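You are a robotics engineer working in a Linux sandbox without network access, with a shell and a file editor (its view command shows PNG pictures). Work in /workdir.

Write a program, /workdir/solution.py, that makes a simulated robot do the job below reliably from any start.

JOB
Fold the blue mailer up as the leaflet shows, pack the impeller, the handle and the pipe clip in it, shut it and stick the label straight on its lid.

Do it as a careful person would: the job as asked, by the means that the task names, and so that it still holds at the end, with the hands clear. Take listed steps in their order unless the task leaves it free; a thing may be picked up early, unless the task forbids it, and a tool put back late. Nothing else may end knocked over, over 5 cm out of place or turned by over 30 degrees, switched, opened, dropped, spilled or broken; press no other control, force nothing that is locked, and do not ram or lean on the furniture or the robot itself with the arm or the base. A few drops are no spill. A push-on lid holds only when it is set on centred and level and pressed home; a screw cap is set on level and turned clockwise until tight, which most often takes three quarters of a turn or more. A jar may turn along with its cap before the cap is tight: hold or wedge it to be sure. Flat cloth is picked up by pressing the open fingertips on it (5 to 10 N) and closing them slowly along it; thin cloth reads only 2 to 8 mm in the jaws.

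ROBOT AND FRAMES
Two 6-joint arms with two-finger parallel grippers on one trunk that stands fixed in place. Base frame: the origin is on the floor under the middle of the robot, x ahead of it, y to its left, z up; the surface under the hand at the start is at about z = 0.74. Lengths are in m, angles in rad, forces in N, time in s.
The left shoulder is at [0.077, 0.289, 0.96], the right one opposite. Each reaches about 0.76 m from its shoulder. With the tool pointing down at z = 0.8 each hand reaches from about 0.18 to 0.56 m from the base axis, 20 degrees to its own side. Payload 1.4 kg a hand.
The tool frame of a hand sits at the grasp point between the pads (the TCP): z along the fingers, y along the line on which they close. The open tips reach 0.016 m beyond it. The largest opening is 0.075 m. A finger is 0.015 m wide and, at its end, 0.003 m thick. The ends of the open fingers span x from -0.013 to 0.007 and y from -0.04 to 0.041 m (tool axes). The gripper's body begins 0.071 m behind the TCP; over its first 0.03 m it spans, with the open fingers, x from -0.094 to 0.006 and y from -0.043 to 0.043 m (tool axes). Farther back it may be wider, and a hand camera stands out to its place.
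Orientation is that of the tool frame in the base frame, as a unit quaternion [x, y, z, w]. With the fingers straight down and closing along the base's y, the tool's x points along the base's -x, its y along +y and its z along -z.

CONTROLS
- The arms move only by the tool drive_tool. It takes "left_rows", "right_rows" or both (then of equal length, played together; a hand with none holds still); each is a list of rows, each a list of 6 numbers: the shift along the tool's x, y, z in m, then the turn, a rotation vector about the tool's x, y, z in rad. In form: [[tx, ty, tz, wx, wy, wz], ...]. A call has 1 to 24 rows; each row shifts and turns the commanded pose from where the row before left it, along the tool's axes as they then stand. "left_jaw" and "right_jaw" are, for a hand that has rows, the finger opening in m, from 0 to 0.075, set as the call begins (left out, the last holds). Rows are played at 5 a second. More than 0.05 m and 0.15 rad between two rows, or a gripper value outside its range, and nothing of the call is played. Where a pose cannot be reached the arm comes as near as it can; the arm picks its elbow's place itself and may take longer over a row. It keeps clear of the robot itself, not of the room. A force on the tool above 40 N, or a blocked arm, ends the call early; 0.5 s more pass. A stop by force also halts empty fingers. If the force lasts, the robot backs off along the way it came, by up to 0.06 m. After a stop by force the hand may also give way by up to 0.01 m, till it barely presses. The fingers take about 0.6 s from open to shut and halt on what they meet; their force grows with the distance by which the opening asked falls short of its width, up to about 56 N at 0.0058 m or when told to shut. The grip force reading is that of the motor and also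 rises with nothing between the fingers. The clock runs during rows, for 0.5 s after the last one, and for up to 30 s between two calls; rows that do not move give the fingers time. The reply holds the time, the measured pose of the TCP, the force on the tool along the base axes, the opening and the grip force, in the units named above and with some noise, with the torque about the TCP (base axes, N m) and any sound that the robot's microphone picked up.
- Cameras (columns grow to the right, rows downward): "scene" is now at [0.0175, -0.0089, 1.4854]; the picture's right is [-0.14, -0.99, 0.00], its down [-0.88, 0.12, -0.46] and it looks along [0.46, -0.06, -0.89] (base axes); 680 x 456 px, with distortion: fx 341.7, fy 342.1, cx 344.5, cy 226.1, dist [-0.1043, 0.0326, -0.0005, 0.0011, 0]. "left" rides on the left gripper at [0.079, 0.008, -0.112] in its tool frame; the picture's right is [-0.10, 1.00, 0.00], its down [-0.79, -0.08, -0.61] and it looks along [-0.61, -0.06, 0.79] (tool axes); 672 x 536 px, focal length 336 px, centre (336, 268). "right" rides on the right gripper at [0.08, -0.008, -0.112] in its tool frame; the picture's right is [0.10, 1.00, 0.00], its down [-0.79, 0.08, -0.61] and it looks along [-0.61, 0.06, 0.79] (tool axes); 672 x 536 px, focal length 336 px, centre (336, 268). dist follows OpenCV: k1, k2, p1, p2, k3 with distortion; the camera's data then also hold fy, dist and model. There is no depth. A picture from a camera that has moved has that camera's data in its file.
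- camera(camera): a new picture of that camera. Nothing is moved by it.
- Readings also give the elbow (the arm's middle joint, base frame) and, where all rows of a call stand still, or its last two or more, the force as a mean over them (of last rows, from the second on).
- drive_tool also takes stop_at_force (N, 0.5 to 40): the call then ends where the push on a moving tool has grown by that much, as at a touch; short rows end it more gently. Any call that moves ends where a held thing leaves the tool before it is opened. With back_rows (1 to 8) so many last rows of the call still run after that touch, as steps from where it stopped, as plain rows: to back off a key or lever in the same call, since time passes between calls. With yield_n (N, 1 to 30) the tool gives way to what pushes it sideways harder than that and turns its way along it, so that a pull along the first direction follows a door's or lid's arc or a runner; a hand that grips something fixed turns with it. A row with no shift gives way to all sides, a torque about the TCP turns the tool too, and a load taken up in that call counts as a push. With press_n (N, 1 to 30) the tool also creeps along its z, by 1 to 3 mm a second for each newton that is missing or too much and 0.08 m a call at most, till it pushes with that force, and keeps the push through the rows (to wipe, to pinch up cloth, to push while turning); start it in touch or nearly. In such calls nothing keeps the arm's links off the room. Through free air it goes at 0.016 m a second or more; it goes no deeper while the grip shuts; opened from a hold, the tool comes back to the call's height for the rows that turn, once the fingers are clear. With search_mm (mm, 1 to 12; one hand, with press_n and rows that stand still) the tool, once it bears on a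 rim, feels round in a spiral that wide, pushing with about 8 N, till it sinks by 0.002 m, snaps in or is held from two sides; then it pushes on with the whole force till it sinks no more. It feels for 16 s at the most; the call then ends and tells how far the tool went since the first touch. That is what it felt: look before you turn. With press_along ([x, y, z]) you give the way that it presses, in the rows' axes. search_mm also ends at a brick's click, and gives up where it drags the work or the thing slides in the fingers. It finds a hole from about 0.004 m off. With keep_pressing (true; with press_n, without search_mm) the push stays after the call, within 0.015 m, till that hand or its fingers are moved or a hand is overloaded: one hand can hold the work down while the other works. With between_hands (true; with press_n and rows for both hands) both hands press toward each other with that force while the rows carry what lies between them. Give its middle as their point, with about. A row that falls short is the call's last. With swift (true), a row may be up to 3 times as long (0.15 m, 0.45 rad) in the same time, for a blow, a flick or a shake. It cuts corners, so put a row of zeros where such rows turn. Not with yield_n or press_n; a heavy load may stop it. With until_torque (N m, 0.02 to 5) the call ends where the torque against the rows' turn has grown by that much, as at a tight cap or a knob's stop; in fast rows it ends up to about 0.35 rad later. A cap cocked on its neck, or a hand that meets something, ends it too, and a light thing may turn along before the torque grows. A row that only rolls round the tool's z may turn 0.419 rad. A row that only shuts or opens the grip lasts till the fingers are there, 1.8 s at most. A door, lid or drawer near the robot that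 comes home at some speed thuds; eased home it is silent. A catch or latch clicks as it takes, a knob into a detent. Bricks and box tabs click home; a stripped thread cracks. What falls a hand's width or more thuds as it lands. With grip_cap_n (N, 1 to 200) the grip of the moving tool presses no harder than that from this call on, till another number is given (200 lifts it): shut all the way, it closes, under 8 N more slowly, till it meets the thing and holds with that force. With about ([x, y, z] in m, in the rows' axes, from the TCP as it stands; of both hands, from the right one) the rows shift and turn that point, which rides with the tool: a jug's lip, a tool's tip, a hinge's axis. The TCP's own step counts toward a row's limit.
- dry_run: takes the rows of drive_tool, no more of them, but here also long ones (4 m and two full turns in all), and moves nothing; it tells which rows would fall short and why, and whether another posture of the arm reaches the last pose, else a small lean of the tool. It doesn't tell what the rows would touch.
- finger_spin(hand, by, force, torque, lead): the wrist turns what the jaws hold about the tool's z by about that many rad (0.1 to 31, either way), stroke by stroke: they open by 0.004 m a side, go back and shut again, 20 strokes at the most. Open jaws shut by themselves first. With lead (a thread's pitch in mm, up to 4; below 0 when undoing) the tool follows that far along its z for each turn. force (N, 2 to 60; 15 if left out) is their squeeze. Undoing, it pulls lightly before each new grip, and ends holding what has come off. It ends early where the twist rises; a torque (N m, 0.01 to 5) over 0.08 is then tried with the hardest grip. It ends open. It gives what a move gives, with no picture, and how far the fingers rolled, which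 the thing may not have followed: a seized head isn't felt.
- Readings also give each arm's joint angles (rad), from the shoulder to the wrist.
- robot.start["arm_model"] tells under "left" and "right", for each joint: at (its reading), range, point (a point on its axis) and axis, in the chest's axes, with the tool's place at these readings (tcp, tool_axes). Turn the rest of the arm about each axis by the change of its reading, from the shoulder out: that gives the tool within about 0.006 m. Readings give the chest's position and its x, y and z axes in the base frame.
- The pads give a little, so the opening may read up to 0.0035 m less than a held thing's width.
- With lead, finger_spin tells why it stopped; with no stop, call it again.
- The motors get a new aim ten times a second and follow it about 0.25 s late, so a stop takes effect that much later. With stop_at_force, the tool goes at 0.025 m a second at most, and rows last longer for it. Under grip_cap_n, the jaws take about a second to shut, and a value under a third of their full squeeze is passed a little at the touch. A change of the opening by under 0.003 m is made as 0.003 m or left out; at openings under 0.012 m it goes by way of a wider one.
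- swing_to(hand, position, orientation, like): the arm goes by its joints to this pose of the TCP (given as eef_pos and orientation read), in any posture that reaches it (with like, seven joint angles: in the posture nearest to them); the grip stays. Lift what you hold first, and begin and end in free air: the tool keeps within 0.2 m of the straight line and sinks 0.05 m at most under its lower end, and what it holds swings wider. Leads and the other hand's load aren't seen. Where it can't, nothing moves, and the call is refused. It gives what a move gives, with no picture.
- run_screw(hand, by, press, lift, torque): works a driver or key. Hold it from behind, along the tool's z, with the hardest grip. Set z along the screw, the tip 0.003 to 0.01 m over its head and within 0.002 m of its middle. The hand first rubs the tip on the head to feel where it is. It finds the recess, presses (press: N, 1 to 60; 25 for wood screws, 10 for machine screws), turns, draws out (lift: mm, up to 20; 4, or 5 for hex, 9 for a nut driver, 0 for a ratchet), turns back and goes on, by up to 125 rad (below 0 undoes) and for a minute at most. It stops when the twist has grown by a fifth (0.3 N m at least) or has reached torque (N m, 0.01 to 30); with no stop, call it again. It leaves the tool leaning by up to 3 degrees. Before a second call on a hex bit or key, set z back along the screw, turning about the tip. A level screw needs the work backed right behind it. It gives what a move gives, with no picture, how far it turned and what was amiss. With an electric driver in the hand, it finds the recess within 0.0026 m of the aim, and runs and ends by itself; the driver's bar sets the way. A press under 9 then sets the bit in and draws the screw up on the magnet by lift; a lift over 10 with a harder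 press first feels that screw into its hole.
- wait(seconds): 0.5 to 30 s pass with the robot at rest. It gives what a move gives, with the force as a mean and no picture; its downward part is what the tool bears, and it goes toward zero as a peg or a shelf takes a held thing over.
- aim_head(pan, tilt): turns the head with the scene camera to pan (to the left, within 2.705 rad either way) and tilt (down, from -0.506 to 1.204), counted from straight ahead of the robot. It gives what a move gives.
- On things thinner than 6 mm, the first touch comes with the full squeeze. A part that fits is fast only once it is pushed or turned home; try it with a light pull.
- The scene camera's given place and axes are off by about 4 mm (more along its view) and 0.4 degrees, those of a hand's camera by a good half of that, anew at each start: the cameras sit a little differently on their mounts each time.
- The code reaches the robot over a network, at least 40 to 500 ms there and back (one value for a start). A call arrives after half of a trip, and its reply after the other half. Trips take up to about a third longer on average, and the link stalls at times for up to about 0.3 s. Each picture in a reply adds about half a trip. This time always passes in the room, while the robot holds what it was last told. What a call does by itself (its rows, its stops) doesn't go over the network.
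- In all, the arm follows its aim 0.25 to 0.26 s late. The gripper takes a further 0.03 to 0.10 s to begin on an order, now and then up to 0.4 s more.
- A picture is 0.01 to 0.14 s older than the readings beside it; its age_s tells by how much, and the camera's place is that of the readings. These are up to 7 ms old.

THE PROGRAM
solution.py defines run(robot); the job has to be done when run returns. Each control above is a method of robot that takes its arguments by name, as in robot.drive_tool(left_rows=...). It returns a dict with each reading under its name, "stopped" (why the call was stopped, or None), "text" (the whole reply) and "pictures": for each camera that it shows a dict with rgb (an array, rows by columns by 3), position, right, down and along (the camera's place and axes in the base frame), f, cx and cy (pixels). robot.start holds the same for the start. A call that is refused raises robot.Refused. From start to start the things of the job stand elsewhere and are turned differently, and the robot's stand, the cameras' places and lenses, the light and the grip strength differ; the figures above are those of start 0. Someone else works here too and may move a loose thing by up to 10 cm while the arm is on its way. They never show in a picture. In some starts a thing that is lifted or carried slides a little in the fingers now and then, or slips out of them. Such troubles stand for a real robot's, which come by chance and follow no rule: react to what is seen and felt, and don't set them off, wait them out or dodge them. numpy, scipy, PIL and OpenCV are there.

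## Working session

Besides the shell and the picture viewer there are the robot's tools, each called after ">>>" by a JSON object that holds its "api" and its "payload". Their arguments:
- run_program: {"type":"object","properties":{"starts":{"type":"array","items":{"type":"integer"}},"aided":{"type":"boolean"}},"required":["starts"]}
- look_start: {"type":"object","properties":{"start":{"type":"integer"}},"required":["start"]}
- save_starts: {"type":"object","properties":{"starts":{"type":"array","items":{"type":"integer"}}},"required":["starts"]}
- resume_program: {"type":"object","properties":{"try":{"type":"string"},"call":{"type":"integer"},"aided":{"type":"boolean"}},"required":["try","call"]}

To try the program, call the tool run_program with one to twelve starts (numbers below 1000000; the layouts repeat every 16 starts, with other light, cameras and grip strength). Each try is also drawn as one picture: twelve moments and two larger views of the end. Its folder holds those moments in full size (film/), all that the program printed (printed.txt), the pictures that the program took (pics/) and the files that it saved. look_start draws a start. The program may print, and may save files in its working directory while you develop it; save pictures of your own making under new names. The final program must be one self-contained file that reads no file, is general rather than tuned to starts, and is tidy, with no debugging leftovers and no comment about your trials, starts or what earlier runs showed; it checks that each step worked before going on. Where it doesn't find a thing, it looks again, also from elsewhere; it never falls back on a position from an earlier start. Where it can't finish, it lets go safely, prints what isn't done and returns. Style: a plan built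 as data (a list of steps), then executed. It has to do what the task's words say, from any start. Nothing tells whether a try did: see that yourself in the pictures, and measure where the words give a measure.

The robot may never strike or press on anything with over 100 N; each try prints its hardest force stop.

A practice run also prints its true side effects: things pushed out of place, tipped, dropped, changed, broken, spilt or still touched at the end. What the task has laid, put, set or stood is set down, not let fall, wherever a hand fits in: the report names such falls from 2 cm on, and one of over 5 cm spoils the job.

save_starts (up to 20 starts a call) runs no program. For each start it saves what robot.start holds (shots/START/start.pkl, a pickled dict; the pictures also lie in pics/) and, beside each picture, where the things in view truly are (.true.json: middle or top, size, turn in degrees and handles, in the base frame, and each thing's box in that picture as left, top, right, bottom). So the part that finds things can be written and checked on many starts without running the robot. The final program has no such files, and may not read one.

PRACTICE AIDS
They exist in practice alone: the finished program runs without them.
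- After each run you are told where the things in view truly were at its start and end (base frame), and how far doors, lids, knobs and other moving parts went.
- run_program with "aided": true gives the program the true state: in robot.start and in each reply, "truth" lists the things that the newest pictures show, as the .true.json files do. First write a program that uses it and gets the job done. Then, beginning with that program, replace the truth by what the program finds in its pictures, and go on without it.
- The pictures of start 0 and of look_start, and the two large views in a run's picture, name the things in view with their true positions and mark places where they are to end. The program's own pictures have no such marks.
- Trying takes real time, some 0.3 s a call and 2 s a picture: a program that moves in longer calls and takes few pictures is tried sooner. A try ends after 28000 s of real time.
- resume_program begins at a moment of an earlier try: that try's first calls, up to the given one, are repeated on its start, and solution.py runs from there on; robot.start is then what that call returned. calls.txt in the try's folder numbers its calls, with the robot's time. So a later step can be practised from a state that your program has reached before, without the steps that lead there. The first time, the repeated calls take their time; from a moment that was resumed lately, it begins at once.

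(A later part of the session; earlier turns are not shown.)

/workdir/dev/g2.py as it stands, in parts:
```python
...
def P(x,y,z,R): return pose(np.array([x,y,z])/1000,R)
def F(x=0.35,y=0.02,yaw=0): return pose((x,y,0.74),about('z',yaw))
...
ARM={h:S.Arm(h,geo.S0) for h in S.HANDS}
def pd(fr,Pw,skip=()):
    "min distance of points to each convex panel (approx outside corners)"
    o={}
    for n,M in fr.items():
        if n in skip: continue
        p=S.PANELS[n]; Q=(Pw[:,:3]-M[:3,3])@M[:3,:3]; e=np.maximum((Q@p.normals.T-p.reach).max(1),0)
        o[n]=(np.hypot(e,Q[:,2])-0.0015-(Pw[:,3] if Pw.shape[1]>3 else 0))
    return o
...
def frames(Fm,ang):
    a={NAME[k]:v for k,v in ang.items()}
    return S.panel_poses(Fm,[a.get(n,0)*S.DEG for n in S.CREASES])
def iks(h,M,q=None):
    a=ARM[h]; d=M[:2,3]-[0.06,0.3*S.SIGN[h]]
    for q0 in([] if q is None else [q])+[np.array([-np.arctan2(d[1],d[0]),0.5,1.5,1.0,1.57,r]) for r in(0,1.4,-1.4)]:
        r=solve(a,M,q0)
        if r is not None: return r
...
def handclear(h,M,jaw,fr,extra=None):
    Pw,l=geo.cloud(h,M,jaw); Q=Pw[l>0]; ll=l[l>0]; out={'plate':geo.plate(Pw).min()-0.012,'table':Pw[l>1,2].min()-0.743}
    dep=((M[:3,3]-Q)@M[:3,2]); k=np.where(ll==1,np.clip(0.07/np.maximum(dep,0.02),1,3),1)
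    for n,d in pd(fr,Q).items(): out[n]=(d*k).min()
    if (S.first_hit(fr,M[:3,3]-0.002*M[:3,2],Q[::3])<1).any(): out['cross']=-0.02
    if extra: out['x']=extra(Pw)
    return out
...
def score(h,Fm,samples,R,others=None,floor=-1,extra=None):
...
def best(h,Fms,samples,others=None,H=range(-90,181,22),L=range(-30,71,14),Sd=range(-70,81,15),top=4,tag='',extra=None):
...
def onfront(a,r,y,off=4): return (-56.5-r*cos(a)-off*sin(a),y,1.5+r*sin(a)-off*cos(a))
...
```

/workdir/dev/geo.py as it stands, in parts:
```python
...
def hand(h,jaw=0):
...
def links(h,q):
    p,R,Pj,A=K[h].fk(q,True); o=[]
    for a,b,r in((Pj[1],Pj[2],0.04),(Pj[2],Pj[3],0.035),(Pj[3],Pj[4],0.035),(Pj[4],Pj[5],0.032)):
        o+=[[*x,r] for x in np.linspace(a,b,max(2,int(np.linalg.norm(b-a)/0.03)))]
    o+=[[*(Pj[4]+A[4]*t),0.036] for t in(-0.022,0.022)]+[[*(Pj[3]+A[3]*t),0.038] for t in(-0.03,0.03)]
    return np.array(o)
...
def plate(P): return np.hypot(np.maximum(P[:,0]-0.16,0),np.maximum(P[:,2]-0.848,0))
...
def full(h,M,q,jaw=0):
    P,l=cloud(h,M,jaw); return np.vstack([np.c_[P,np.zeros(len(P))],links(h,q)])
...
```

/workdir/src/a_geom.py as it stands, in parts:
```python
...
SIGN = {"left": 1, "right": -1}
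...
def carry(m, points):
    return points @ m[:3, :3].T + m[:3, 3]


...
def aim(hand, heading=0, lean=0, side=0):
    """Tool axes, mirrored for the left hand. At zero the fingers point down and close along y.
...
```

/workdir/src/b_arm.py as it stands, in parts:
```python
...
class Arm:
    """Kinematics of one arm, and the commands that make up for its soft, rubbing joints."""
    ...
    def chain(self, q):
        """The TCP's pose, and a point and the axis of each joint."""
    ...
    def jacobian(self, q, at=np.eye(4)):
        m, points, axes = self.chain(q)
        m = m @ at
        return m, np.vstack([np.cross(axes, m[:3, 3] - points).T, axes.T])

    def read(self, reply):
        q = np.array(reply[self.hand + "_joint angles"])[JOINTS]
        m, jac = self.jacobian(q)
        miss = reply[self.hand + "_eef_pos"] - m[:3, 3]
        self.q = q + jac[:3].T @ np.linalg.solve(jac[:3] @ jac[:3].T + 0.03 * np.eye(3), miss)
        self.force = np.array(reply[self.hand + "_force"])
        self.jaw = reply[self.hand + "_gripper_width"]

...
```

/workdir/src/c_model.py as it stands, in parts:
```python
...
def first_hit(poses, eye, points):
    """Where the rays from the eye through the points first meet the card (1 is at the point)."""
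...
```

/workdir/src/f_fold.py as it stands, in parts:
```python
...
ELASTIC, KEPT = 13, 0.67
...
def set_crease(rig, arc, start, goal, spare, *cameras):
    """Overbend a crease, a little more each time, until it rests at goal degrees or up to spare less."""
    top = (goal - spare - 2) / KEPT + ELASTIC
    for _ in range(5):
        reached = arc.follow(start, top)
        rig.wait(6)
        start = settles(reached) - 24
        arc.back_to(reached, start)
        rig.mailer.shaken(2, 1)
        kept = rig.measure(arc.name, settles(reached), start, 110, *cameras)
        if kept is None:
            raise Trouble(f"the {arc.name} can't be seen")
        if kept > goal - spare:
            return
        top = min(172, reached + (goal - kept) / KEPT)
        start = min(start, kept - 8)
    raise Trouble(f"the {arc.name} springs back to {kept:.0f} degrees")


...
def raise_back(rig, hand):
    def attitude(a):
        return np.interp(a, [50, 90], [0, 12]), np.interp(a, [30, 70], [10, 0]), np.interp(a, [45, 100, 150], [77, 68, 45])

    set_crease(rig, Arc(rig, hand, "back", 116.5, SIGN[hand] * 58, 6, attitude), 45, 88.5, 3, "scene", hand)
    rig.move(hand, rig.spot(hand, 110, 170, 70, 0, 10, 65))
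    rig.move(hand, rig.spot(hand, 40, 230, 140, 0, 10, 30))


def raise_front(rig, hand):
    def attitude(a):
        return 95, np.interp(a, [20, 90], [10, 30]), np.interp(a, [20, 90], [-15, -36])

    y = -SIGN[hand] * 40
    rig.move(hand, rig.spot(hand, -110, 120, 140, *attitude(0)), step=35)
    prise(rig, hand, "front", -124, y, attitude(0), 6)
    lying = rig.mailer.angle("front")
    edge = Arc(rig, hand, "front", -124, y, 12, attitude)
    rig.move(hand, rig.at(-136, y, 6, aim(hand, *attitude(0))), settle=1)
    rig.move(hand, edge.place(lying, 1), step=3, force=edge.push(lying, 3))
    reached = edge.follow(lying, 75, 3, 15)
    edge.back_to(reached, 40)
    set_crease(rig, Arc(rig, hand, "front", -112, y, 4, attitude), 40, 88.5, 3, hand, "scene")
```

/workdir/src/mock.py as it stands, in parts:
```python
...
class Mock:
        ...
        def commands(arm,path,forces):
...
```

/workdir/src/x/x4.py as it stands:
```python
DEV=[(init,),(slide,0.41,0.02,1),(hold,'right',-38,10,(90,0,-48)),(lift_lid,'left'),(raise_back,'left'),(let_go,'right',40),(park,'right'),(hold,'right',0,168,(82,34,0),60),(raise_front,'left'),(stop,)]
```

```bash
cd /workdir/src; cat mk.py mock.py sh.py; cat ../dev/g2.py; cat ../dev/geo.py | head -120
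```

```text
#!/usr/bin/env python3
"mk.py exp.py [run stage]: build a dev solution, optionally resuming at a stage of an earlier run"
import sys,glob,zlib,base64,pickle,os,py_compile
os.chdir('/workdir/src'); s=''.join(open(f).read() for f in sorted(glob.glob('[a-y]_*.py')))+open('z_dev.py').read()+open('x/com.py').read()+open(sys.argv[1]).read()
r='None'
if len(sys.argv)>2:
    d=glob.glob(f'../runs/{int(sys.argv[2]):03d}_*')[0]; b=open(f'{d}/ck{sys.argv[3]}.pkl','rb').read(); r=repr(base64.b64encode(zlib.compress(b)))
    print('resume',os.path.basename(d),pickle.loads(b)[1]['rig']['n'])
open('../solution.py','w').write(s+f'\nRESUME={r}\n'); py_compile.compile('../solution.py',doraise=True)
"kinematic stand-in for the robot: catches exceptions, unreachable poses and keep-clear hits. usage: mock.py start"
import sys,os,pickle,json,glob,io,contextlib
sys.path[:0]=['/workdir','/workdir/dev']; os.chdir('/workdir/dev'); import geo
os.makedirs('/tmp/mock',exist_ok=True); os.chdir('/tmp/mock')
import solution as S, numpy as np
import g2; os.chdir('/tmp/mock')
S.Tracker.find=lambda t,v,n,lo,hi:(t.expect(n,t.angle(n),0.5),99)[1]
class Mock:
    class Refused(Exception): pass
    def __init__(s,n):
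        s.start=pickle.load(open(f'/workdir/shots/{n}/start.pkl','rb')); t={}
        for f in glob.glob(f'/workdir/shots/{n}/pics/*.true.json'):
            j=json.load(open(f)); t.update({x['name']:x for x in(j if isinstance(j,list) else j['things'])})
        s.start['truth']=list(t.values()); s.said=set()
        s.X={h:S.inverse(S.Arm(h,s.start).chain(S.Arm(h,s.start).q)[0])@S.View(h,s.start['pictures'][h]).told for h in S.HANDS}
    def attach(s,rig):
        s.rig=rig; rig.seed=False; s.q={h:a.q for h,a in rig.arms.items()}; s.jaw={h:a.jaw for h,a in rig.arms.items()}
        cm=S.Arm.commands
        def commands(arm,path,forces):
            q=arm.wanted; out=cm(arm,path,forces); o=rig.arms[S.OTHER[arm.hand]]; B=geo.full(o.hand,o.goal,o.wanted,o.jaw)
            for M,qc in list(zip(path,out))[::2]+[(path[-1],out[-1])]:
                C=geo.full(arm.hand,arm.chain(qc)[0]@S.TIP,qc,arm.jaw); Bc=geo.full(o.hand,o.chain(o.sent)[0]@S.TIP,o.sent,o.jaw)
                q=arm.solve(M,q); A=geo.full(arm.hand,M,q,arm.jaw); l=geo.hand(arm.hand,arm.jaw)[1]; n=len(l)
                fr=rig.mailer.poses; hc=g2.handclear(arm.hand,M,s.jaw[arm.hand] if s.nj is None else s.nj,fr); hc.pop('plate'); hc.pop('table'); hc.update({'L'+k:d.min() for k,d in g2.pd(fr,A[n:]).items()})
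                for k,v,lim in(*[(k,v,0.003) for k,v in hc.items()],('cplate',geo.plate(C[:n,:3]).min(),0.010),('carm',geo.armarm(C[::2],Bc[::2]),0.015),('plate',geo.plate(A[:n,:3]).min(),0.008),('arm',geo.armarm(A[::2],B[::2]),0.015),('table',A[:n][l>1,2].min()-0.74,0.008),('joint',geo.margin(arm.hand,q)/10,0.007)):
                    if v<lim: s.warn(rig,arm.hand,k,v,M)
            return out
        S.Arm.commands=commands; mv=S.Rig.move
        def move(r,h,*a,**k):
            s.nj=k['jaw']/1000 if k.get('jaw') is not None else None; return mv(r,h,*a,**k)
        S.Rig.move=move
    nj=None; W={}
    def warn(s,rig,h,k,v,M):
        key=(rig.stage,h,k); p=S.carry(S.inverse(rig.mailer.frame),M[:3,3])*1e3; w=s.W.setdefault(key,[9,None,rig.n,rig.n]); w[3]=rig.n
        if v<w[0]: w[:2]=v,p
    def reply(s):
        r=dict(stopped=None,text='',t=0)
        for h,a in s.rig.arms.items():
            q=np.zeros(7); q[S.JOINTS]=s.q[h]; r.update({h+'_joint angles':q,h+'_eef_pos':a.chain(s.q[h])[0][:3,3],h+'_force':[0,0,0],h+'_gripper_width':s.jaw[h],h+'_grasp_force':0})
        return r
    def drive_tool(s,**k):
        for h in S.HANDS:
            if h+'_rows' in k:
                R=np.array(k[h+'_rows']); assert len(R)<=24 and np.linalg.norm(R[:,:3],axis=1).max()<0.05 and np.linalg.norm(R[:,3:],axis=1).max()<0.15
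                s.q[h]=s.rig.arms[h].wanted; s.jaw[h]=k.get(h+'_jaw',s.jaw[h])
        return s.reply()
    def wait(s,seconds): return s.reply()
    def aim_head(s,pan,tilt): return s.reply()
    def camera(s,camera):
        p=dict(s.start['pictures'][camera]); p['rgb']=p['rgb']*0+120
        if camera in S.HANDS:
            M=s.rig.arms[camera].chain(s.q[camera])[0]@s.X[camera]; p.update(position=M[:3,3],right=M[:3,0],down=M[:3,1],along=M[:3,2])
        return dict(stopped=None,text='',pictures={camera:p})
o=io.StringIO()
with contextlib.redirect_stdout(o): S.run(Mock(int(sys.argv[1])))
for l in o.getvalue().split('\n'):
    if l.startswith('EXC') or len(sys.argv)>2: print(l)
    elif l.startswith('=='):
        k=int(l.split()[1]); w=[f"{h[0]}:{n} {v[0]*1e3:.0f}@{v[2]}-{v[3]}({v[1][0]:.0f},{v[1][1]:.0f},{v[1][2]:.0f})" for (st,h,n),v in Mock.W.items() if st==k]
        print(l.split(' t=')[0][:50],*w)
#!/usr/bin/env python3
"sh.py run cols scale n...: montage of looks with the model's outline as it was before (red) and after (green) a refit"
import sys,glob,pickle,cv2,numpy as np
sys.path.insert(0,'/workdir'); import solution as S
d=glob.glob(f'/workdir/runs/{int(sys.argv[1]):03d}_*')[0]; cols=int(sys.argv[2]); sc=float(sys.argv[3]); ims=[]
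for n in sys.argv[4:]:
    plain=n.endswith('p'); n=int(n.rstrip('p')); c,pic,st,fresh=pickle.load(open(f'{d}/look{n:03d}.pkl','rb')); k=S.restore(st).mailer
    v=S.View(c,pic); k.prepare(v); im=cv2.resize(np.asarray(pic['rgb'])[:,:,::-1],None,fx=sc,fy=sc,interpolation=cv2.INTER_AREA if sc<1 else cv2.INTER_CUBIC)
    if not plain:
        for p in k.outline(v)[2]: cv2.circle(im,tuple(map(int,(p+0.5)*sc)),0,(0,0,255),-1)
        k.fit(v)
        for p in k.outline(v)[2]: cv2.circle(im,tuple(map(int,(p+0.5)*sc)),1,(0,255,0),-1)
    if c!='scene': im=im[::-1,::-1].copy()
    elif 0: pass
    cv2.putText(im,f'{n} {c}',(3,14),0,0.5,(0,255,255),1); ims.append(im)
H=max(i.shape[0] for i in ims);W=max(i.shape[1] for i in ims)
g=np.zeros((H*((len(ims)+cols-1)//cols),W*cols,3),np.uint8)
for k,i in enumerate(ims): g[k//cols*H:k//cols*H+i.shape[0],k%cols*W:k%cols*W+i.shape[1]]=i
cv2.imwrite('/tmp/m.png',g)
"clearance checks in the terms of solution.py"
import sys,os; sys.path[:0]=['/workdir','/workdir/dev']; os.chdir('/workdir/dev')
import geo,numpy as np,cv2,solution as S
from solution import aim,pose,about,sin,cos
def P(x,y,z,R): return pose(np.array([x,y,z])/1000,R)
def F(x=0.35,y=0.02,yaw=0): return pose((x,y,0.74),about('z',yaw))
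def save(d): cv2.imwrite('/tmp/m.png',np.hstack(d))
check=geo.check
import itertools
ARM={h:S.Arm(h,geo.S0) for h in S.HANDS}
def pd(fr,Pw,skip=()):
    "min distance of points to each convex panel (approx outside corners)"
    o={}
    for n,M in fr.items():
        if n in skip: continue
        p=S.PANELS[n]; Q=(Pw[:,:3]-M[:3,3])@M[:3,:3]; e=np.maximum((Q@p.normals.T-p.reach).max(1),0)
        o[n]=(np.hypot(e,Q[:,2])-0.0015-(Pw[:,3] if Pw.shape[1]>3 else 0))
    return o
NAME={''.join(w[0] for w in n.split()) if ' ' in n else n:n for n in S.CREASES}
def frames(Fm,ang):
    a={NAME[k]:v for k,v in ang.items()}
    return S.panel_poses(Fm,[a.get(n,0)*S.DEG for n in S.CREASES])
def iks(h,M,q=None):
    a=ARM[h]; d=M[:2,3]-[0.06,0.3*S.SIGN[h]]
    for q0 in([] if q is None else [q])+[np.array([-np.arctan2(d[1],d[0]),0.5,1.5,1.0,1.57,r]) for r in(0,1.4,-1.4)]:
        r=solve(a,M,q0)
        if r is not None: return r
def solve(a,target,q):
    w=np.array([1,1,1,.2,.2,.2]); last=9
    for k in range(25):
        m,jac=a.jacobian(q,S.TIP); miss=w*np.r_[target[:3,3]-m[:3,3],cv2.Rodrigues(target[:3,:3]@m[:3,:3].T)[0].ravel()]; e=np.linalg.norm(miss)
        if e<3e-4: return q
        if k>5 and e>0.93*last: return None
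        last=e; jac=w[:,None]*jac; st=np.linalg.solve(jac.T@jac+1e-4*np.eye(6),jac.T@miss)
        q=np.clip(q+st*min(1,0.6/np.abs(st).max()),*(a.limits+[0.03,-0.03]).T)
def handclear(h,M,jaw,fr,extra=None):
    Pw,l=geo.cloud(h,M,jaw); Q=Pw[l>0]; ll=l[l>0]; out={'plate':geo.plate(Pw).min()-0.012,'table':Pw[l>1,2].min()-0.743}
    dep=((M[:3,3]-Q)@M[:3,2]); k=np.where(ll==1,np.clip(0.07/np.maximum(dep,0.02),1,3),1)
    for n,d in pd(fr,Q).items(): out[n]=(d*k).min()
    if (S.first_hit(fr,M[:3,3]-0.002*M[:3,2],Q[::3])<1).any(): out['cross']=-0.02
    if extra: out['x']=extra(Pw)
    return out
def body(h,M,jaw,q=None):
    q=iks(h,M,q); return (None,None) if q is None else (q,geo.full(h,M,q,jaw))
def score(h,Fm,samples,R,others=None,floor=-1,extra=None):
    worst=(1,''); Ms=[Fm@P(*s[0],R) for s in samples]; frs=[s[3] for s in samples]
    for M,s,fr in zip(Ms,samples,frs):
        worst=min(worst,*[(v,k) for k,v in handclear(h,M,s[2]/1000,fr,extra).items()])
        if worst[0]<floor: return worst
    q=None
    for i,(M,s,fr) in enumerate(zip(Ms,samples,frs)):
        q=iks(h,M,q)
        if q is None: return(-1,'ik')
        L=geo.links(h,q); worst=min(worst,(geo.margin(h,q)/10-0.003,'joint'),(geo.plate(L[:,:3]).min()-0.045,'lplate'),*[(d.min(),'L'+n) for n,d in pd(fr,L).items()])
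        if others is not None:
            A=geo.full(h,M,q,s[2]/1000)
            for B in others: worst=min(worst,(geo.armarm(A[::2],B[::2])-0.015,'arm'))
        if worst[0]<floor: return worst
    return worst
def best(h,Fms,samples,others=None,H=range(-90,181,22),L=range(-30,71,14),Sd=range(-70,81,15),top=4,tag='',extra=None):
    "samples: (xyz, angles, jaw); others: list of (pose in mailer frame, jaw mm) of the other hand"
    Fms=Fms if isinstance(Fms,list) else [Fms]
    pre=[]
    for Fm in Fms:
        ob=None
        if others:
            ob=[body(S.OTHER[h],Fm@M,j/1000)[1] for M,j in others]
            if any(b is None for b in ob): print(tag,'other hand unreachable'); return
        pre.append((Fm,[(*s,frames(Fm,s[1])) for s in samples],ob))
    def sc(o,floor):
        w=(1,'')
        for Fm,ss,ob in pre:
            w=min(w,score(h,Fm,ss,aim(h,*o),ob,floor,extra))
            if w[0]<floor: break
        return w
    res=[]; floor=-0.012
    G=list(itertools.product(H,L,Sd)); np.random.default_rng(0).shuffle(G)
    for o in G:
        w=sc(o,floor)
        if w[0]>=floor: res.append((w,tuple(o))); res.sort(reverse=True); floor=max(floor,res[min(len(res)-1,25)][0][0] if len(res)>25 else -1)
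    out=[]
    for w,o in res:
        if any(np.linalg.norm(S.turn_of(aim(h,*o).T@aim(h,*p)))<0.6 for _,p in out): continue
        for st in(8,4):
            for _ in range(6):
                c=[tuple(np.add(o,st*sg*np.eye(3,dtype=int)[k])) for k in range(3) for sg in(1,-1)]
                c=[p for p in c if min(H)<=p[0]<=max(H) and min(L)<=p[1]<=max(L) and min(Sd)<=p[2]<=max(Sd)]
                w2,o2=max((sc(p,w[0]),p) for p in c)
                if w2[0]<=w[0]+1e-4: break
                w,o=w2,o2
        out.append((w,o))
        if len(out)>=top: break
    print(tag,' | '.join(f'{tuple(map(int,o))} {w[0]*1e3:.0f} {w[1]}' for w,o in sorted(out,reverse=True)),flush=True)
def rate(h,Fm,samples,o,others=None):
    ob=[body(S.OTHER[h],Fm@M,j/1000)[1] for M,j in others] if others else None
    w=score(h,Fm,[(*s,frames(Fm,s[1])) for s in samples],aim(h,*o) if len(np.shape(o))==1 else o,ob); return f'{w[0]*1e3:.0f} {w[1]}'
def onback(a,r,y,off=5): return (56.5+r*cos(a)+off*sin(a),y,1.5+r*sin(a)-off*cos(a))
def onfront(a,r,y,off=4): return (-56.5-r*cos(a)-off*sin(a),y,1.5+r*sin(a)-off*cos(a))
def onear(end,side,a,r=38,z=40,off=5): return (end*(56.5+off*cos(a)-r*sin(a)),side*(85+r*cos(a)+off*sin(a)),z)
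"offline geometry: hand cloud, mailer panels, clearances, wireframe views"
import pickle,cv2
from kin0 import *
exec(open('lib1.py').read().split('class Arm')[0])
S0=pickle.load(open('/workdir/shots/0/start.pkl','rb')); K={h:Kin(S0['arm_model'][h]) for h in('left','right')}
def boxpts(lo,hi,d=0.012):
    g=[np.linspace(a,b,max(2,int((b-a)/d)+1)) for a,b in zip(lo,hi)]; P=np.array(np.meshgrid(*g)).reshape(3,-1).T
    return P[((P==lo)|(P==hi)).any(1)]
import functools
@functools.cache
def hand(h,jaw=0):
    "points in the tip frame, labels 0 tip end,1 finger,2 body,3 camera"
    o=[];l=[]
    for d in np.r_[0:0.02:0.004,0.02:0.072:0.008]:
        x0=max(-0.094,-0.003-1.25*d); 
        for x in np.linspace(x0,0.007,max(3,int((0.007-x0)/0.006))):
            th=0.003+0.27*d
            for y in(jaw/2,jaw/2+th):
                for s in(1,-1): o.append([x,s*y,0.016-d]); l.append(0 if d<0.022 else 1)
    B=[boxpts([-0.094,-0.043,-0.088],[0.006,0.043,-0.066])]
    a=np.arange(16)*np.pi/8; B.append(np.array([[-0.044+0.03*np.cos(t),0.03*np.sin(t),z] for t in a for z in np.arange(-0.1,-0.16,-0.012)]))
    cy=0.008 if h=='left' else -0.008; C=boxpts([-0.021,-0.021,-0.025],[0.021,0.021,0.002])@ry(-37.7).T+[0.079,cy,-0.112]
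    C=np.vstack([C,np.linspace([0.0,cy,-0.13],[0.075,cy,-0.13],8)])
    B=np.vstack(B); return np.vstack([o,B,C])-TIP,np.r_[l,[2]*len(B),[3]*len(C)]
def links(h,q):
    p,R,Pj,A=K[h].fk(q,True); o=[]
    for a,b,r in((Pj[1],Pj[2],0.04),(Pj[2],Pj[3],0.035),(Pj[3],Pj[4],0.035),(Pj[4],Pj[5],0.032)):
        o+=[[*x,r] for x in np.linspace(a,b,max(2,int(np.linalg.norm(b-a)/0.03)))]
    o+=[[*(Pj[4]+A[4]*t),0.036] for t in(-0.022,0.022)]+[[*(Pj[3]+A[3]*t),0.038] for t in(-0.03,0.03)]
    return np.array(o)
def ik(h,M,q=None):
    M=M@T(-TIP); best=None
    d=M[:2,3]-[0.06,0.3 if h=='left' else -0.3]
    for q0 in([] if q is None else [q])+[[-np.arctan2(d[1],d[0]),0.5,1.5,1.0,1.57,r] for r in(0,1.5,-1.5)]:
        q1,e=K[h].ik(M[:3,3],M[:3,:3],q0)
        if best is None or e<best[1]: best=(q1,e)
        if e<1e-4: break
    return best
def margin(h,q): return np.minimum(q-K[h].rng[:,0],K[h].rng[:,1]-q).min()
# panels: name: (parent, hinge point, hinge axis, outline mm)
def _panels():
    o={'base':(None,None,None,[(-56.5,-88.4),(56.5,-88.4),(56.5,88.4),(-56.5,88.4)]),
    'front':('base',(-56.5,0),(0,1),[(-56.5,-85),(-56.5,85),(-124,85),(-124,10),(-116,6),(-114,0),(-116,-6),(-124,-10),(-124,-85)]),
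    'back':('base',(56.5,0),(0,-1),[(56.5,-85),(124.5,-85),(124.5,85),(56.5,85)]),
    'lid':('back',(124.5,0),(0,-1),[(124.5,-77.5),(234.3,-77.5),(234.3,77.5),(124.5,77.5)]),
    'tuck':('lid',(234.3,0),(0,-1),[(234.3,-72.6),(276,-72.6),(290,-66.7),(295.8,-52.6),(295.8,52.6),(290,66.7),(276,72.6),(234.3,72.6)])}
    for s,n in((1,'L'),(-1,'R')):
        m=lambda p:[(x,s*y) for x,y in p]; ear=[(60,85),(121,85),(121,111),(106,137),(60,137)]
        o['outer'+n]=('base',(0,s*88.4),(s,0),m([(-58,88.4),(58,88.4),(58,156.5),(-58,156.5)]))
        o['top'+n]=('outer'+n,(0,s*156.5),(s,0),m([(-54,156.5),(54,156.5),(54,163.2),(-54,163.2)]))
        o['inner'+n]=('top'+n,(0,s*163.2),(s,0),m([(-53.7,163.2),(53.7,163.2),(51,228.5),(-51,228.5)]))
        o['fear'+n]=('front',(0,s*85),(s,0),m([(-x,y) for x,y in ear])); o['bear'+n]=('back',(0,s*85),(s,0),m(ear))
        o['wing'+n]=('lid',(0,s*77.5),(s,0),m([(126,77.5),(226.6,77.5),(207,135.7),(172,135.7),(153,120),(137,101)]))
    return o
PAN=_panels()
def pframes(ang,F=np.eye(4)):
    o={}
    for n,(par,p,a,_) in PAN.items():
        if par is None: o[n]=F@T((0,0,0.0015)); continue
        p=np.array([*p,0])/1000; o[n]=o[par]@T(p,rotv(np.array([*a,0])*ang.get(n,0)*D))@T(-p)
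    return o
def pdist(n,M,Pw):
    Q=(Pw-M[:3,3])@M[:3,:3]; V=np.array(PAN[n][3])/1000; E=np.roll(V,-1,0)-V; d=Q[:,None,:2]-V
    t=np.clip((d*E).sum(2)/(E*E).sum(1),0,1); e=np.linalg.norm(d-t[...,None]*E,axis=2).min(1)
    cr=((V[:,1]>Q[:,None,1])!=(V[:,1]+E[:,1]>Q[:,None,1]))&(d[...,0]<E[:,0]*d[...,1]/np.where(E[:,1]==0,1e-9,E[:,1]))
    return np.hypot(np.where(cr.sum(1)%2,0,e),Q[:,2])-0.0015
def cloud(h,M,jaw=0):
    P,l=hand(h,jaw); return P@M[:3,:3].T+M[:3,3],l
def plate(P): return np.hypot(np.maximum(P[:,0]-0.16,0),np.maximum(P[:,2]-0.848,0))
def armarm(A,B):
    from scipy.spatial.distance import cdist
    return (cdist(A[:,:3],B[:,:3])-A[:,3:]-B[:,3]).min()
def full(h,M,q,jaw=0):
    P,l=cloud(h,M,jaw); return np.vstack([np.c_[P,np.zeros(len(P))],links(h,q)])
def check(F,ang,hands,tag='',draw=None,quiet=False):
    "hands: {h:(pose in mailer frame,jaw)}"
    fr=pframes(ang,F); s=tag; A={}; worst=1
    for h,(M,jaw) in hands.items():
        M=F@M; q,e=ik(h,M); P,l=cloud(h,M,jaw); A[h]=full(h,M,q,jaw); Lk=links(h,q)
        ds={n:min(pdist(n,fr[n],P[l>0]).min(),(pdist(n,fr[n],Lk[:,:3])-Lk[:,3]).min()) for n in PAN}
        s+=f" |{h[0]} {'IK!%.3f'%e if e>1e-3 else 'm%.2f'%margin(h,q)} pl{plate(P).min()*1e3:.0f} tb{(P[l>1,2].min()-0.74)*1e3:.0f} "+' '.join(f'{n}{d*1e3:.0f}' for n,d in ds.items() if d<0.010)
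    if len(A)==2: s+=f" |aa{armarm(*A.values())*1e3:.0f}"
    if not quiet: print(s)
    if draw is not None: draw.append(view(F,fr,A,tag))
def view(F,fr,A,tag,sc=900):
    ims=[]
    for u,v in(([0,-1,0],[-1,0,0]),([0,-1,0],[0,0,-1]),([1,0,0],[0,0,-1])):
        im=np.full((380 if v[0] else 270,520,3),255,np.uint8); f=lambda P:np.int32(np.c_[(P-F[:3,3])@u*sc+260,(P-F[:3,3])@v*sc+255])
        for n,M in fr.items(): cv2.polylines(im,[f(np.c_[np.array(PAN[n][3])/1000,np.zeros(len(PAN[n][3]))]@M[:3,:3].T+M[:3,3])],True,(200,80,0),1)
        for (h,a) in A.items():
            for p,r in zip(f(a[:,:3]),a[:,3]): cv2.circle(im,tuple(map(int,p)),int(r*sc),(0,0,200) if h=='left' else (0,130,0),1)
        cv2.putText(im,tag,(3,12),0,0.45,(0,0,0),1); ims.append(im)
    return np.vstack(ims)
def Pm(x,y,z,R): return T(np.array([x,y,z])/1000,R)
if __name__=='__main__':
    import re
    R=pickle.load(open('../runs/017_start14/res.pkl','rb')); out=[]
    for r in R:
        m=re.search(r'\(row (\d+): ([^;]*); short by ([\d.]+) m',r[-1])
        if not m or 'would meet' not in m[2]: continue
        k,s=int(m[1]),float(m[3])
        if r[0]=='plate': out.append(round(plate(cloud('right',T((0.32-0.01*(k-2)+s,-0.1,r[1]),ori(*r[2])))[0]).min()*1e3))
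        else:
            M=T((r[4],-0.15+0.01*(k-2)-s,0.8),ori(*r[3])); ML=T(*K['left'].fk(r[1]))@T(TIP)
            out.append(('a',round(1e3*armarm(full('right',M,ik('right',M)[0]),full('left',ML,r[1])))))
    print([o for o in out if type(o)!=tuple]);print([o[1] for o in out if type(o)==tuple])
```

>>> {"api": "run_program", "payload": {"starts": [11], "aided": true}}

```text
start 11: the program ran to its end; ended at 55 s after 26 calls; force stops 0; side effects: wp mailer is still touched; picture: runs/030_start11/film.png
truly, at the start (base frame, m): blue mailer middle [0.256, 0.042, 0.741], turned -98.0 degrees; impeller middle [0.341, 0.363, 0.748], turned -130.0 degrees; blue mailer inside top [0.26, 0.042, 0.743], turned -98.0 degrees; handle middle [0.527, 0.298, 0.748], turned 97.0 degrees; pipe clip middle [0.423, 0.427, 0.748], turned 170.0 degrees; label middle [0.232, -0.3, 0.815], turned -119.0 degrees; label feeder middle [0.264, -0.319, 0.777], turned -119.0 degrees; blue mailer right lid wing middle [0.419, -0.084, 0.741], turned to 0.0 degrees (shut 90.0, open 0.0); blue mailer right inner wall middle [0.228, -0.152, 0.741], turned to 0.0 degrees (shut 90.0, open 0.0); blue mailer right back ear middle [0.329, -0.079, 0.741], turned to 0.0 degrees (shut 90.0, open 0.0); blue mailer right wall top middle [0.234, -0.116, 0.741], turned to 0.0 degrees (shut 90.0, open 0.0); blue mailer right outer wall middle [0.239, -0.079, 0.741], turned to -0.0 degrees (shut 90.0, open 0.0); blue mailer lid middle [0.434, 0.017, 0.741], turned to -0.0 degrees (shut 90.0, open 0.0); blue mailer tuck flap middle [0.518, 0.006, 0.741], turned to -0.0 degrees (shut 90.0, open 0.0); blue mailer back wall middle [0.346, 0.03, 0.741], turned to -0.0 degrees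 (shut 90.0, open 0.0); blue mailer left inner wall middle [0.283, 0.237, 0.741], turned to 0.0 degrees (shut 90.0, open 0.0)
truly, at the end (base frame, m): blue mailer middle [0.377, 0.023, 0.741], turned -92.0 degrees; impeller middle [0.341, 0.363, 0.748], turned -130.0 degrees; blue mailer inside top [0.381, 0.023, 0.743], turned -92.0 degrees; handle middle [0.527, 0.298, 0.748], turned 97.0 degrees; pipe clip middle [0.423, 0.427, 0.748], turned 170.0 degrees; label middle [0.232, -0.3, 0.815], turned -119.0 degrees; blue mailer front wall middle [0.287, 0.026, 0.742], turned to 0.0 degrees (shut 90.0, open 0.0); blue mailer right front ear middle [0.285, -0.084, 0.742], turned to 0.0 degrees (shut 90.0, open 0.0); blue mailer right outer wall middle [0.374, -0.099, 0.742], turned to 0.0 degrees (shut 90.0, open 0.0); blue mailer left front ear middle [0.292, 0.136, 0.742], turned to 0.0 degrees (shut 90.0, open 0.0); blue mailer back wall middle [0.468, 0.021, 0.741], turned to -0.0 degrees (shut 90.0, open 0.0); blue mailer left outer wall middle [0.381, 0.146, 0.742], turned to 0.0 degrees (shut 90.0, open 0.0); blue mailer right back ear middle [0.463, -0.089, 0.742], turned to 0.0 degrees (shut 90.0, open 0.0); blue mailer left wall top middle [0.382, 0.183, 0.742], turned to 0.2 degrees (shut 90.0, open 0.0); blue mailer left back ear middle [0.47, 0.131, 0.742], turned to 0.0 degrees (shut 90.0, open 0.0); blue mailer right inner wall middle [0.372, -0.173, 0.742], turned to 0.0 degrees (shut 90.0, open 0.0)
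truly, parts that move: blue mailer right lid wing turns from 90 (shut) to 0 (open) degrees: 0 at the start, 0 to 0 on the way, 0 at the end; blue mailer right inner wall turns from 90 (shut) to 0 (open) degrees: 0 at the start, 0 to 0 on the way, 0 at the end; blue mailer right back ear turns from 90 (shut) to 0 (open) degrees: 0 at the start, 0 to 0 on the way, 0 at the end; blue mailer right wall top turns from 90 (shut) to 0 (open) degrees: 0 at the start, 0 to 0.2 on the way, 0.2 at the end; blue mailer right outer wall turns from 90 (shut) to 0 (open) degrees: -0 at the start, -0 to -0 on the way, 0 at the end; blue mailer lid turns from 90 (shut) to 0 (open) degrees: -0 at the start, -0 to -0 on the way, 0 at the end; blue mailer tuck flap turns from 90 (shut) to 0 (open) degrees: -0 at the start, -0 to -0 on the way, -0 at the end; blue mailer back wall turns from 90 (shut) to 0 (open) degrees: -0 at the start, -0 to -0 on the way, -0 at the end
== 0 init @0 t=0.0
== 1 slide 0.41 0.02 1 @3 t=4.5
  look5 left 208/250 d [ 0.3 12.3  2.1]
  look10 right 191/235 d [ 9.3 -6.1 -1.7]
start #13 l:[ -6.4 126.4   3.8] F[-1 -1 12] j0 r:[  -4.6 -131.1    2.9] F[-2  1 10] j0 box(256,42,-8) 
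slid #14 l:[120.7 123.5   4.8] F[-8  0 10] j0 r:[ 163.3 -136.6    0.4] F[-6 -2  7] j0 box(375,24,-2) 
slid #15 l:[123.9 123.6   4.4] F[-7  0 10] j0 r:[ 166.1 -136.4    0.4] F[-7 -3  8] j0 box(377,23,-2) 
placed #20 box(377,23,-2) 
== 2 hold right -38 10 (90, 0, -48) @20 t=42.1
  !! 26 None ["right hand out of reach, approached as far as the arm can: row 1 (row 1: the arm would meet the robot's body; short by 0.03 m and 0.105 rad)"]
EXC Trouble('the move was cut short: out of reach') [('hold', 658), ('move', 620), ('play', 603)]
```

```bash
cd /workdir/src; cat > /tmp/t.py <<'E'
import sys; sys.path[:0]=['/workdir/dev']
from g2 import *
a=S.Arm('right',geo.S0)
for x,X,att,f in((0.377,-38,(90,0,-48),24),(0.377,-38,(90,0,-48),4),(0.377,-30,(90,12,-36),24),(0.40,-34,(90,5,-44),24),(0.41,-34,(90,5,-44),24),(0.41,-38,(90,0,-48),24),(0.39,-30,(90,12,-40),24)):
    M=F(x,0.023,-2)@P(X,-10,3,aim('right',*att)); q=iks('right',M); a.wanted=q; a.way=np.zeros(6)
    qc=a.commands([M],[np.array([0,0,-f])])[0]; Mc=a.chain(qc)[0]@S.TIP; C=geo.full('right',Mc,qc,0); n=len(geo.hand('right',0)[1])
    L=C[n:]; d=geo.plate(L[:,:3])-L[:,3]
    print(x,X,att,f,'hand %.0f link %.0f'%(geo.plate(C[:n,:3]).min()*1e3,d.min()*1e3),L[d.argmin()].round(3),((Mc-M)[:3,3]*1e3).round(0))
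E
python3 /tmp/t.py
```

```text
0.377 -38 (90, 0, -48) 24 hand 14 link 3 [0.2 0.1 0.8 0. ] [-64. -35. -86.]
0.377 -38 (90, 0, -48) 4 hand 35 link 16 [0.2 0.1 0.9 0. ] [ -9.  -3. -15.]
0.377 -30 (90, 12, -36) 24 hand 33 link 30 [0.2 0.  0.8 0. ] [-79. -67. -75.]
0.4 -34 (90, 5, -44) 24 hand 38 link 17 [0.2 0.  0.9 0. ] [-76. -53. -87.]
0.41 -34 (90, 5, -44) 24 hand 47 link 20 [0.2 0.  0.9 0. ] [-78. -55. -89.]
0.41 -38 (90, 0, -48) 24 hand 42 link 8 [0.2 0.  0.9 0. ] [-71. -41. -93.]
0.39 -30 (90, 12, -40) 24 hand 34 link 25 [ 0.2 -0.   0.9  0. ] [-83. -71. -83.]
```

```bash
cd /workdir/src; python3 - <<'E'
import re
s=open('../dev/g2.py').read()
s=s.replace("        if others is not None:\n","""        if FORCE[0]:
            a=ARM[h]; qc=q+a.jacobian(q,S.TIP)[1][:3].T@np.array([0,0,-FORCE[0]])/S.STIFFNESS; C=geo.full(h,a.chain(qc)[0]@S.TIP,qc,s[2]/1000)
            worst=min(worst,((geo.plate(C[:,:3])-C[:,3]).min()-0.013,'cplate'))
        if others is not None:
""").replace("def score(","FORCE=[0]\ndef score(")
open('../dev/g2.py','w').write(s)
s=open('mock.py').read()
s=s.replace("('cplate',geo.plate(C[:n,:3]).min(),0.010)","('cplate',geo.plate(C[:n,:3]).min(),0.010),('clink',(geo.plate(C[n:,:3])-C[n:,3]).min(),0.018)")
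open('mock.py','w').write(s)
E
cat > /tmp/t.py <<'E'
import sys; sys.path[:0]=['/workdir/dev']
from g2 import *
FORCE[0]=22
for X,Y in((-30,-10),(-30,-55),(-38,-55)):
  for b,l in((140,-6),(148,-6)):
    best('right',F(0.39,0.02),[((X,Y,3),dict(back=b,lid=l,lw=20),0)],H=range(40,140,20),L=range(0,61,12),Sd=range(-70,1,12),top=2,tag=f'{X},{Y} back {b}')
E
time python3 /tmp/t.py
```

```text
-30,-10 back 140 (84, 0, -46) -0 Ltuck
-30,-10 back 148 
-30,-55 back 140 (64, 32, -46) -5 cplate
-30,-55 back 148 
-38,-55 back 140 (96, 0, -46) -3 Ltuck
-38,-55 back 148 
real	0m5.296s
user	0m4.652s
sys	0m0.164s
```

```bash
cd /workdir/src; cat > /tmp/t.py <<'E'
import sys; sys.path[:0]=['/workdir/dev']
from g2 import *
import g2
FORCE[0]=20
Fm=F(0.39,0.02)
for X,Y in((14,-50),(20,-60)):
    best('right',Fm,[((X,Y,3),dict(back=b,front=f,lw=20),0) for b,f in((86,90),(86,120),(86,148))],H=range(20,140,20),L=range(0,61,12),Sd=range(-50,31,12),top=3,tag=f'{X},{Y}')
E
time python3 /tmp/t.py
```

```text
14,-50 
20,-60 
real	0m5.782s
user	0m3.233s
sys	0m0.214s
```

```bash
cd /workdir/src; cat > /tmp/t.py <<'E'
import sys; sys.path[:0]=['/workdir/dev']
from g2 import *
import g2
FORCE[0]=20
Fm=F(0.39,0.02)
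def det(h,s,o):
    M=Fm@P(*s[0],aim(h,*o)); fr=frames(Fm,s[1]); d=handclear(h,M,s[2]/1000,fr); q=iks(h,M)
    if q is None: return 'ik'
    L=geo.links(h,q); d.update({'L'+n:v.min() for n,v in pd(fr,L).items()})
    return ' '.join(f'{k}{v*1e3:.0f}' for k,v in d.items() if v<0.008)
for X,Y in((14,-50),(25,-60)):
  for o in((90,20,-10),(90,30,-10),(90,20,0),(100,20,-15),(70,20,-10),(0,0,0),(0,-10,20),(0,10,25),(-30,10,20),(120,20,-15)):
    print(X,Y,o,'|'.join(det('right',((X,Y,3),dict(back=80,front=f,lw=20),0),o) for f in(90,120,148)))
E
time python3 /tmp/t.py
```

```text
14 -50 (90, 20, -10) |front4 right front ear7 cross-20|front-3 cross-20
14 -50 (90, 30, -10) |front4 right front ear6 cross-20|front0 cross-20
14 -50 (90, 20, 0) Llid-1 Ltuck-9|Llid-1 Ltuck-9|front-2 cross-20 Llid-1 Ltuck-9
14 -50 (100, 20, -15) |front-2 right front ear6 cross-20|front-2 cross-20
14 -50 (70, 20, -10) front6|front1 cross-20|front-1 cross-20
14 -50 (0, 0, 0) back-1 lid-1 right wing-0 cross-20 Llid-26 Ltuck-33 Lright wing2|back-1 lid-1 right wing-0 cross-20 Llid-26 Ltuck-33 Lright wing2|back-1 lid-1 right wing-0 cross-20 Llid-26 Ltuck-33 Lright wing2
14 -50 (0, -10, 20) back-2 lid1 right back ear-1 right wing3 cross-20 Llid-13 Ltuck-14 Lright wing-28|back-2 lid1 right back ear-1 right wing3 cross-20 Llid-13 Ltuck-14 Lright wing-28|back-2 lid1 right back ear-1 right wing3 cross-20 Llid-13 Ltuck-14 Lright wing-28
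14 -50 (0, 10, 25) back-2 lid-2 right back ear-1 right wing-0 cross-20 Llid-10 Ltuck-5 Lright wing-4|back-2 lid-2 right back ear-1 right wing-0 cross-20 Llid-10 Ltuck-5 Lright wing-4|front1 back-2 lid-2 right front ear4 right back ear-1 right wing-0 cross-20 Llid-10 Ltuck-5 Lright wing-4
14 -50 (-30, 10, 20) back5 lid0 right back ear6 right wing-1 cross-20|front0 back5 lid0 right front ear5 right back ear6 right wing-1 cross-20|front-2 back5 lid0 right back ear6 right wing-1 cross-20
14 -50 (120, 20, -15) |front-1 right front ear6 cross-20|front-3 right front ear7 cross-20
25 -60 (90, 20, -10) ||front3 right front ear8 cross-20
25 -60 (90, 30, -10) |right front ear6 cross-20|front3 right front ear7 cross-20
25 -60 (90, 20, 0) lid2 right wing1 Llid-9 Ltuck-21 Lright wing-1|lid2 right wing1 Llid-9 Ltuck-21 Lright wing-1|lid2 right wing1 Llid-9 Ltuck-21 Lright wing-1
25 -60 (100, 20, -15) |right front ear8 cross-20|front-0 right front ear8 cross-20
25 -60 (70, 20, -10) lid7|front7 lid7 cross-20|front3 lid7 cross-20
25 -60 (0, 0, 0) back-1 lid-1 right back ear5 right wing-1 cross-20 Llid-29 Ltuck-34 Lright wing-13|back-1 lid-1 right back ear5 right wing-1 cross-20 Llid-29 Ltuck-34 Lright wing-13|back-1 lid-1 right back ear5 right wing-1 cross-20 Llid-29 Ltuck-34 Lright wing-13
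25 -60 (0, -10, 20) back-2 lid-1 right back ear-1 right wing1 cross-20 Llid-0 Ltuck-14 Lright wing-17|back-2 lid-1 right back ear-1 right wing1 cross-20 Llid-0 Ltuck-14 Lright wing-17|back-2 lid-1 right back ear-1 right wing1 cross-20 Llid-0 Ltuck-14 Lright wing-17
25 -60 (0, 10, 25) back0 lid-0 right back ear-2 right wing-1 cross-20 Llid-1 Ltuck4 Lright wing-3|back0 lid-0 right back ear-2 right wing-1 cross-20 Llid-1 Ltuck4 Lright wing-3|back0 lid-0 right back ear-2 right wing-1 cross-20 Llid-1 Ltuck4 Lright wing-3
25 -60 (-30, 10, 20) back5 lid2 right back ear-1 right wing-1 cross-20 Llid5 Ltuck6|back5 lid2 right front ear5 right back ear-1 right wing-1 cross-20 Llid5 Ltuck6|front-1 back5 lid2 right back ear-1 right wing-1 cross-20 Llid5 Ltuck6
25 -60 (120, 20, -15) cross-20|front-0 cross-20|front-1 cross-20
real	0m2.796s
user	0m2.022s
sys	0m0.166s
```

```bash
cd /workdir/src; python3 - <<'E'
s=open('../dev/g2.py').read()
s=s.replace("    if (S.first_hit(fr,M[:3,3]-0.002*M[:3,2],Q[::3])<1).any(): out['cross']=-0.02\n","""    c=S.carry(M,np.array([-0.03,0,-0.09]))
    if (S.first_hit(fr,c,Q[ll>1][::3])<1).any() or any((S.first_hit(fr,S.carry(M,np.array([0,sg*jaw/2000*1000,-0.004])),Q[(ll==1)&(sg*((Q-M[:3,3])@M[:3,1])>0)][::2])<1).any() for sg in(1,-1)): out['cross']=-0.02
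""")
open('../dev/g2.py','w').write(s)
E
cat > /tmp/t.py <<'E'
import sys; sys.path[:0]=['/workdir/dev']
from g2 import *
import g2
FORCE[0]=22
Fm=F(0.39,0.02)
for X,Y in((24,-58),(30,-58)):
    best('right',Fm,[((X,Y,3),dict(back=b,front=f,lw=20),0) for b,f in((82,90),(82,120),(82,148))],H=range(40,140,20),L=range(0,51,12),Sd=range(-30,11,10),top=2,tag=f'{X},{Y}')
FORCE[0]=0
o=[(P(28,-58,3,aim('right',90,28,-10)),0)]
for A in((0,20,40),(60,90),(110,130,148)):
    best('left',Fm,[(onfront(a,58 if a else 68,62),dict(back=82,front=a,lw=20),0) for a in A],o,H=range(20,140,20),L=range(0,61,12),Sd=range(-70,31,14),top=3,tag=f'{A}')
E
time python3 /tmp/t.py
```

```text
24,-58 (80, 12, -10) 5 front | (84, 40, 0) 3 right back ear
30,-58 (84, 24, -10) 7 front | (120, 48, -30) -5 Lright wing
(0, 20, 40) (120, 24, 6) 36 arm | (92, 24, 0) 35 front | (68, 24, 20) 32 front
(60, 90) (80, 24, -28) 36 front | (88, 16, -32) 35 plate | (92, 4, -34) 30 plate
(110, 130, 148) (44, 44, -4) 44 plate | (120, 0, -42) 39 joint | (80, 36, -14) 33 arm
real	0m23.524s
user	0m17.163s
sys	0m1.007s
```

```bash
cd /workdir/src; python3 - <<'E'
s=open('f_fold.py').read()
s=s.replace("""        return 95, np.interp(a, [20, 90], [10, 30]), np.interp(a, [20, 90], [-15, -36])

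    y = -SIGN[hand] * 40
""","""        return 88, 25, np.interp(a, [20, 70], [-5, -20])

    y = SIGN[hand] * 62
""")
s=s.replace("45, 88.5, 3, \"scene\", hand)","45, 82, 6, \"scene\", hand)")
s=s.replace("top = (goal - spare - 2) / KEPT + ELASTIC","top = (goal - 2) / KEPT + ELASTIC")
s=s.replace("40, 88.5, 3, hand, \"scene\")","40, 87, 4, hand, \"scene\")")
open('f_fold.py','w').write(s)
E
echo "DEV=[(init,),(slide,0.425,0.02,1),(hold,'right',-30,10,(90,12,-38)),(lift_lid,'left'),(raise_back,'left'),(let_go,'right',60),(hold,'right',30,58,(84,24,-10)),(raise_front,'left'),(stop,)]" > x/x4.py; ./mk.py x/x4.py; python3 mock.py 11
```

```text
== 0 init @0
== 1 slide 0.425 0.02 1 @3
== 2 hold right -30 10 (90, 12, -38) @19
== 3 lift_lid left @24 l:cross -20@38-46(186,124,5) l:left wing -4@38-46(119,58,48)
== 4 raise_back left @47 l:left wing -4@47-54(28,58,55) l:cross -20@47-54(104,58,45) l:left back ear -3@48-54(58,58,62) l:lid -4@48-54(28,58,55) l:back -1@48-54(41,58,60)
== 5 let_go right 60 @58
== 6 hold right 30 58 (84, 24, -10) @61
== 7 raise_front left @66 l:cross -20@87-93(-81,62,51)
== 8 stop @95
```

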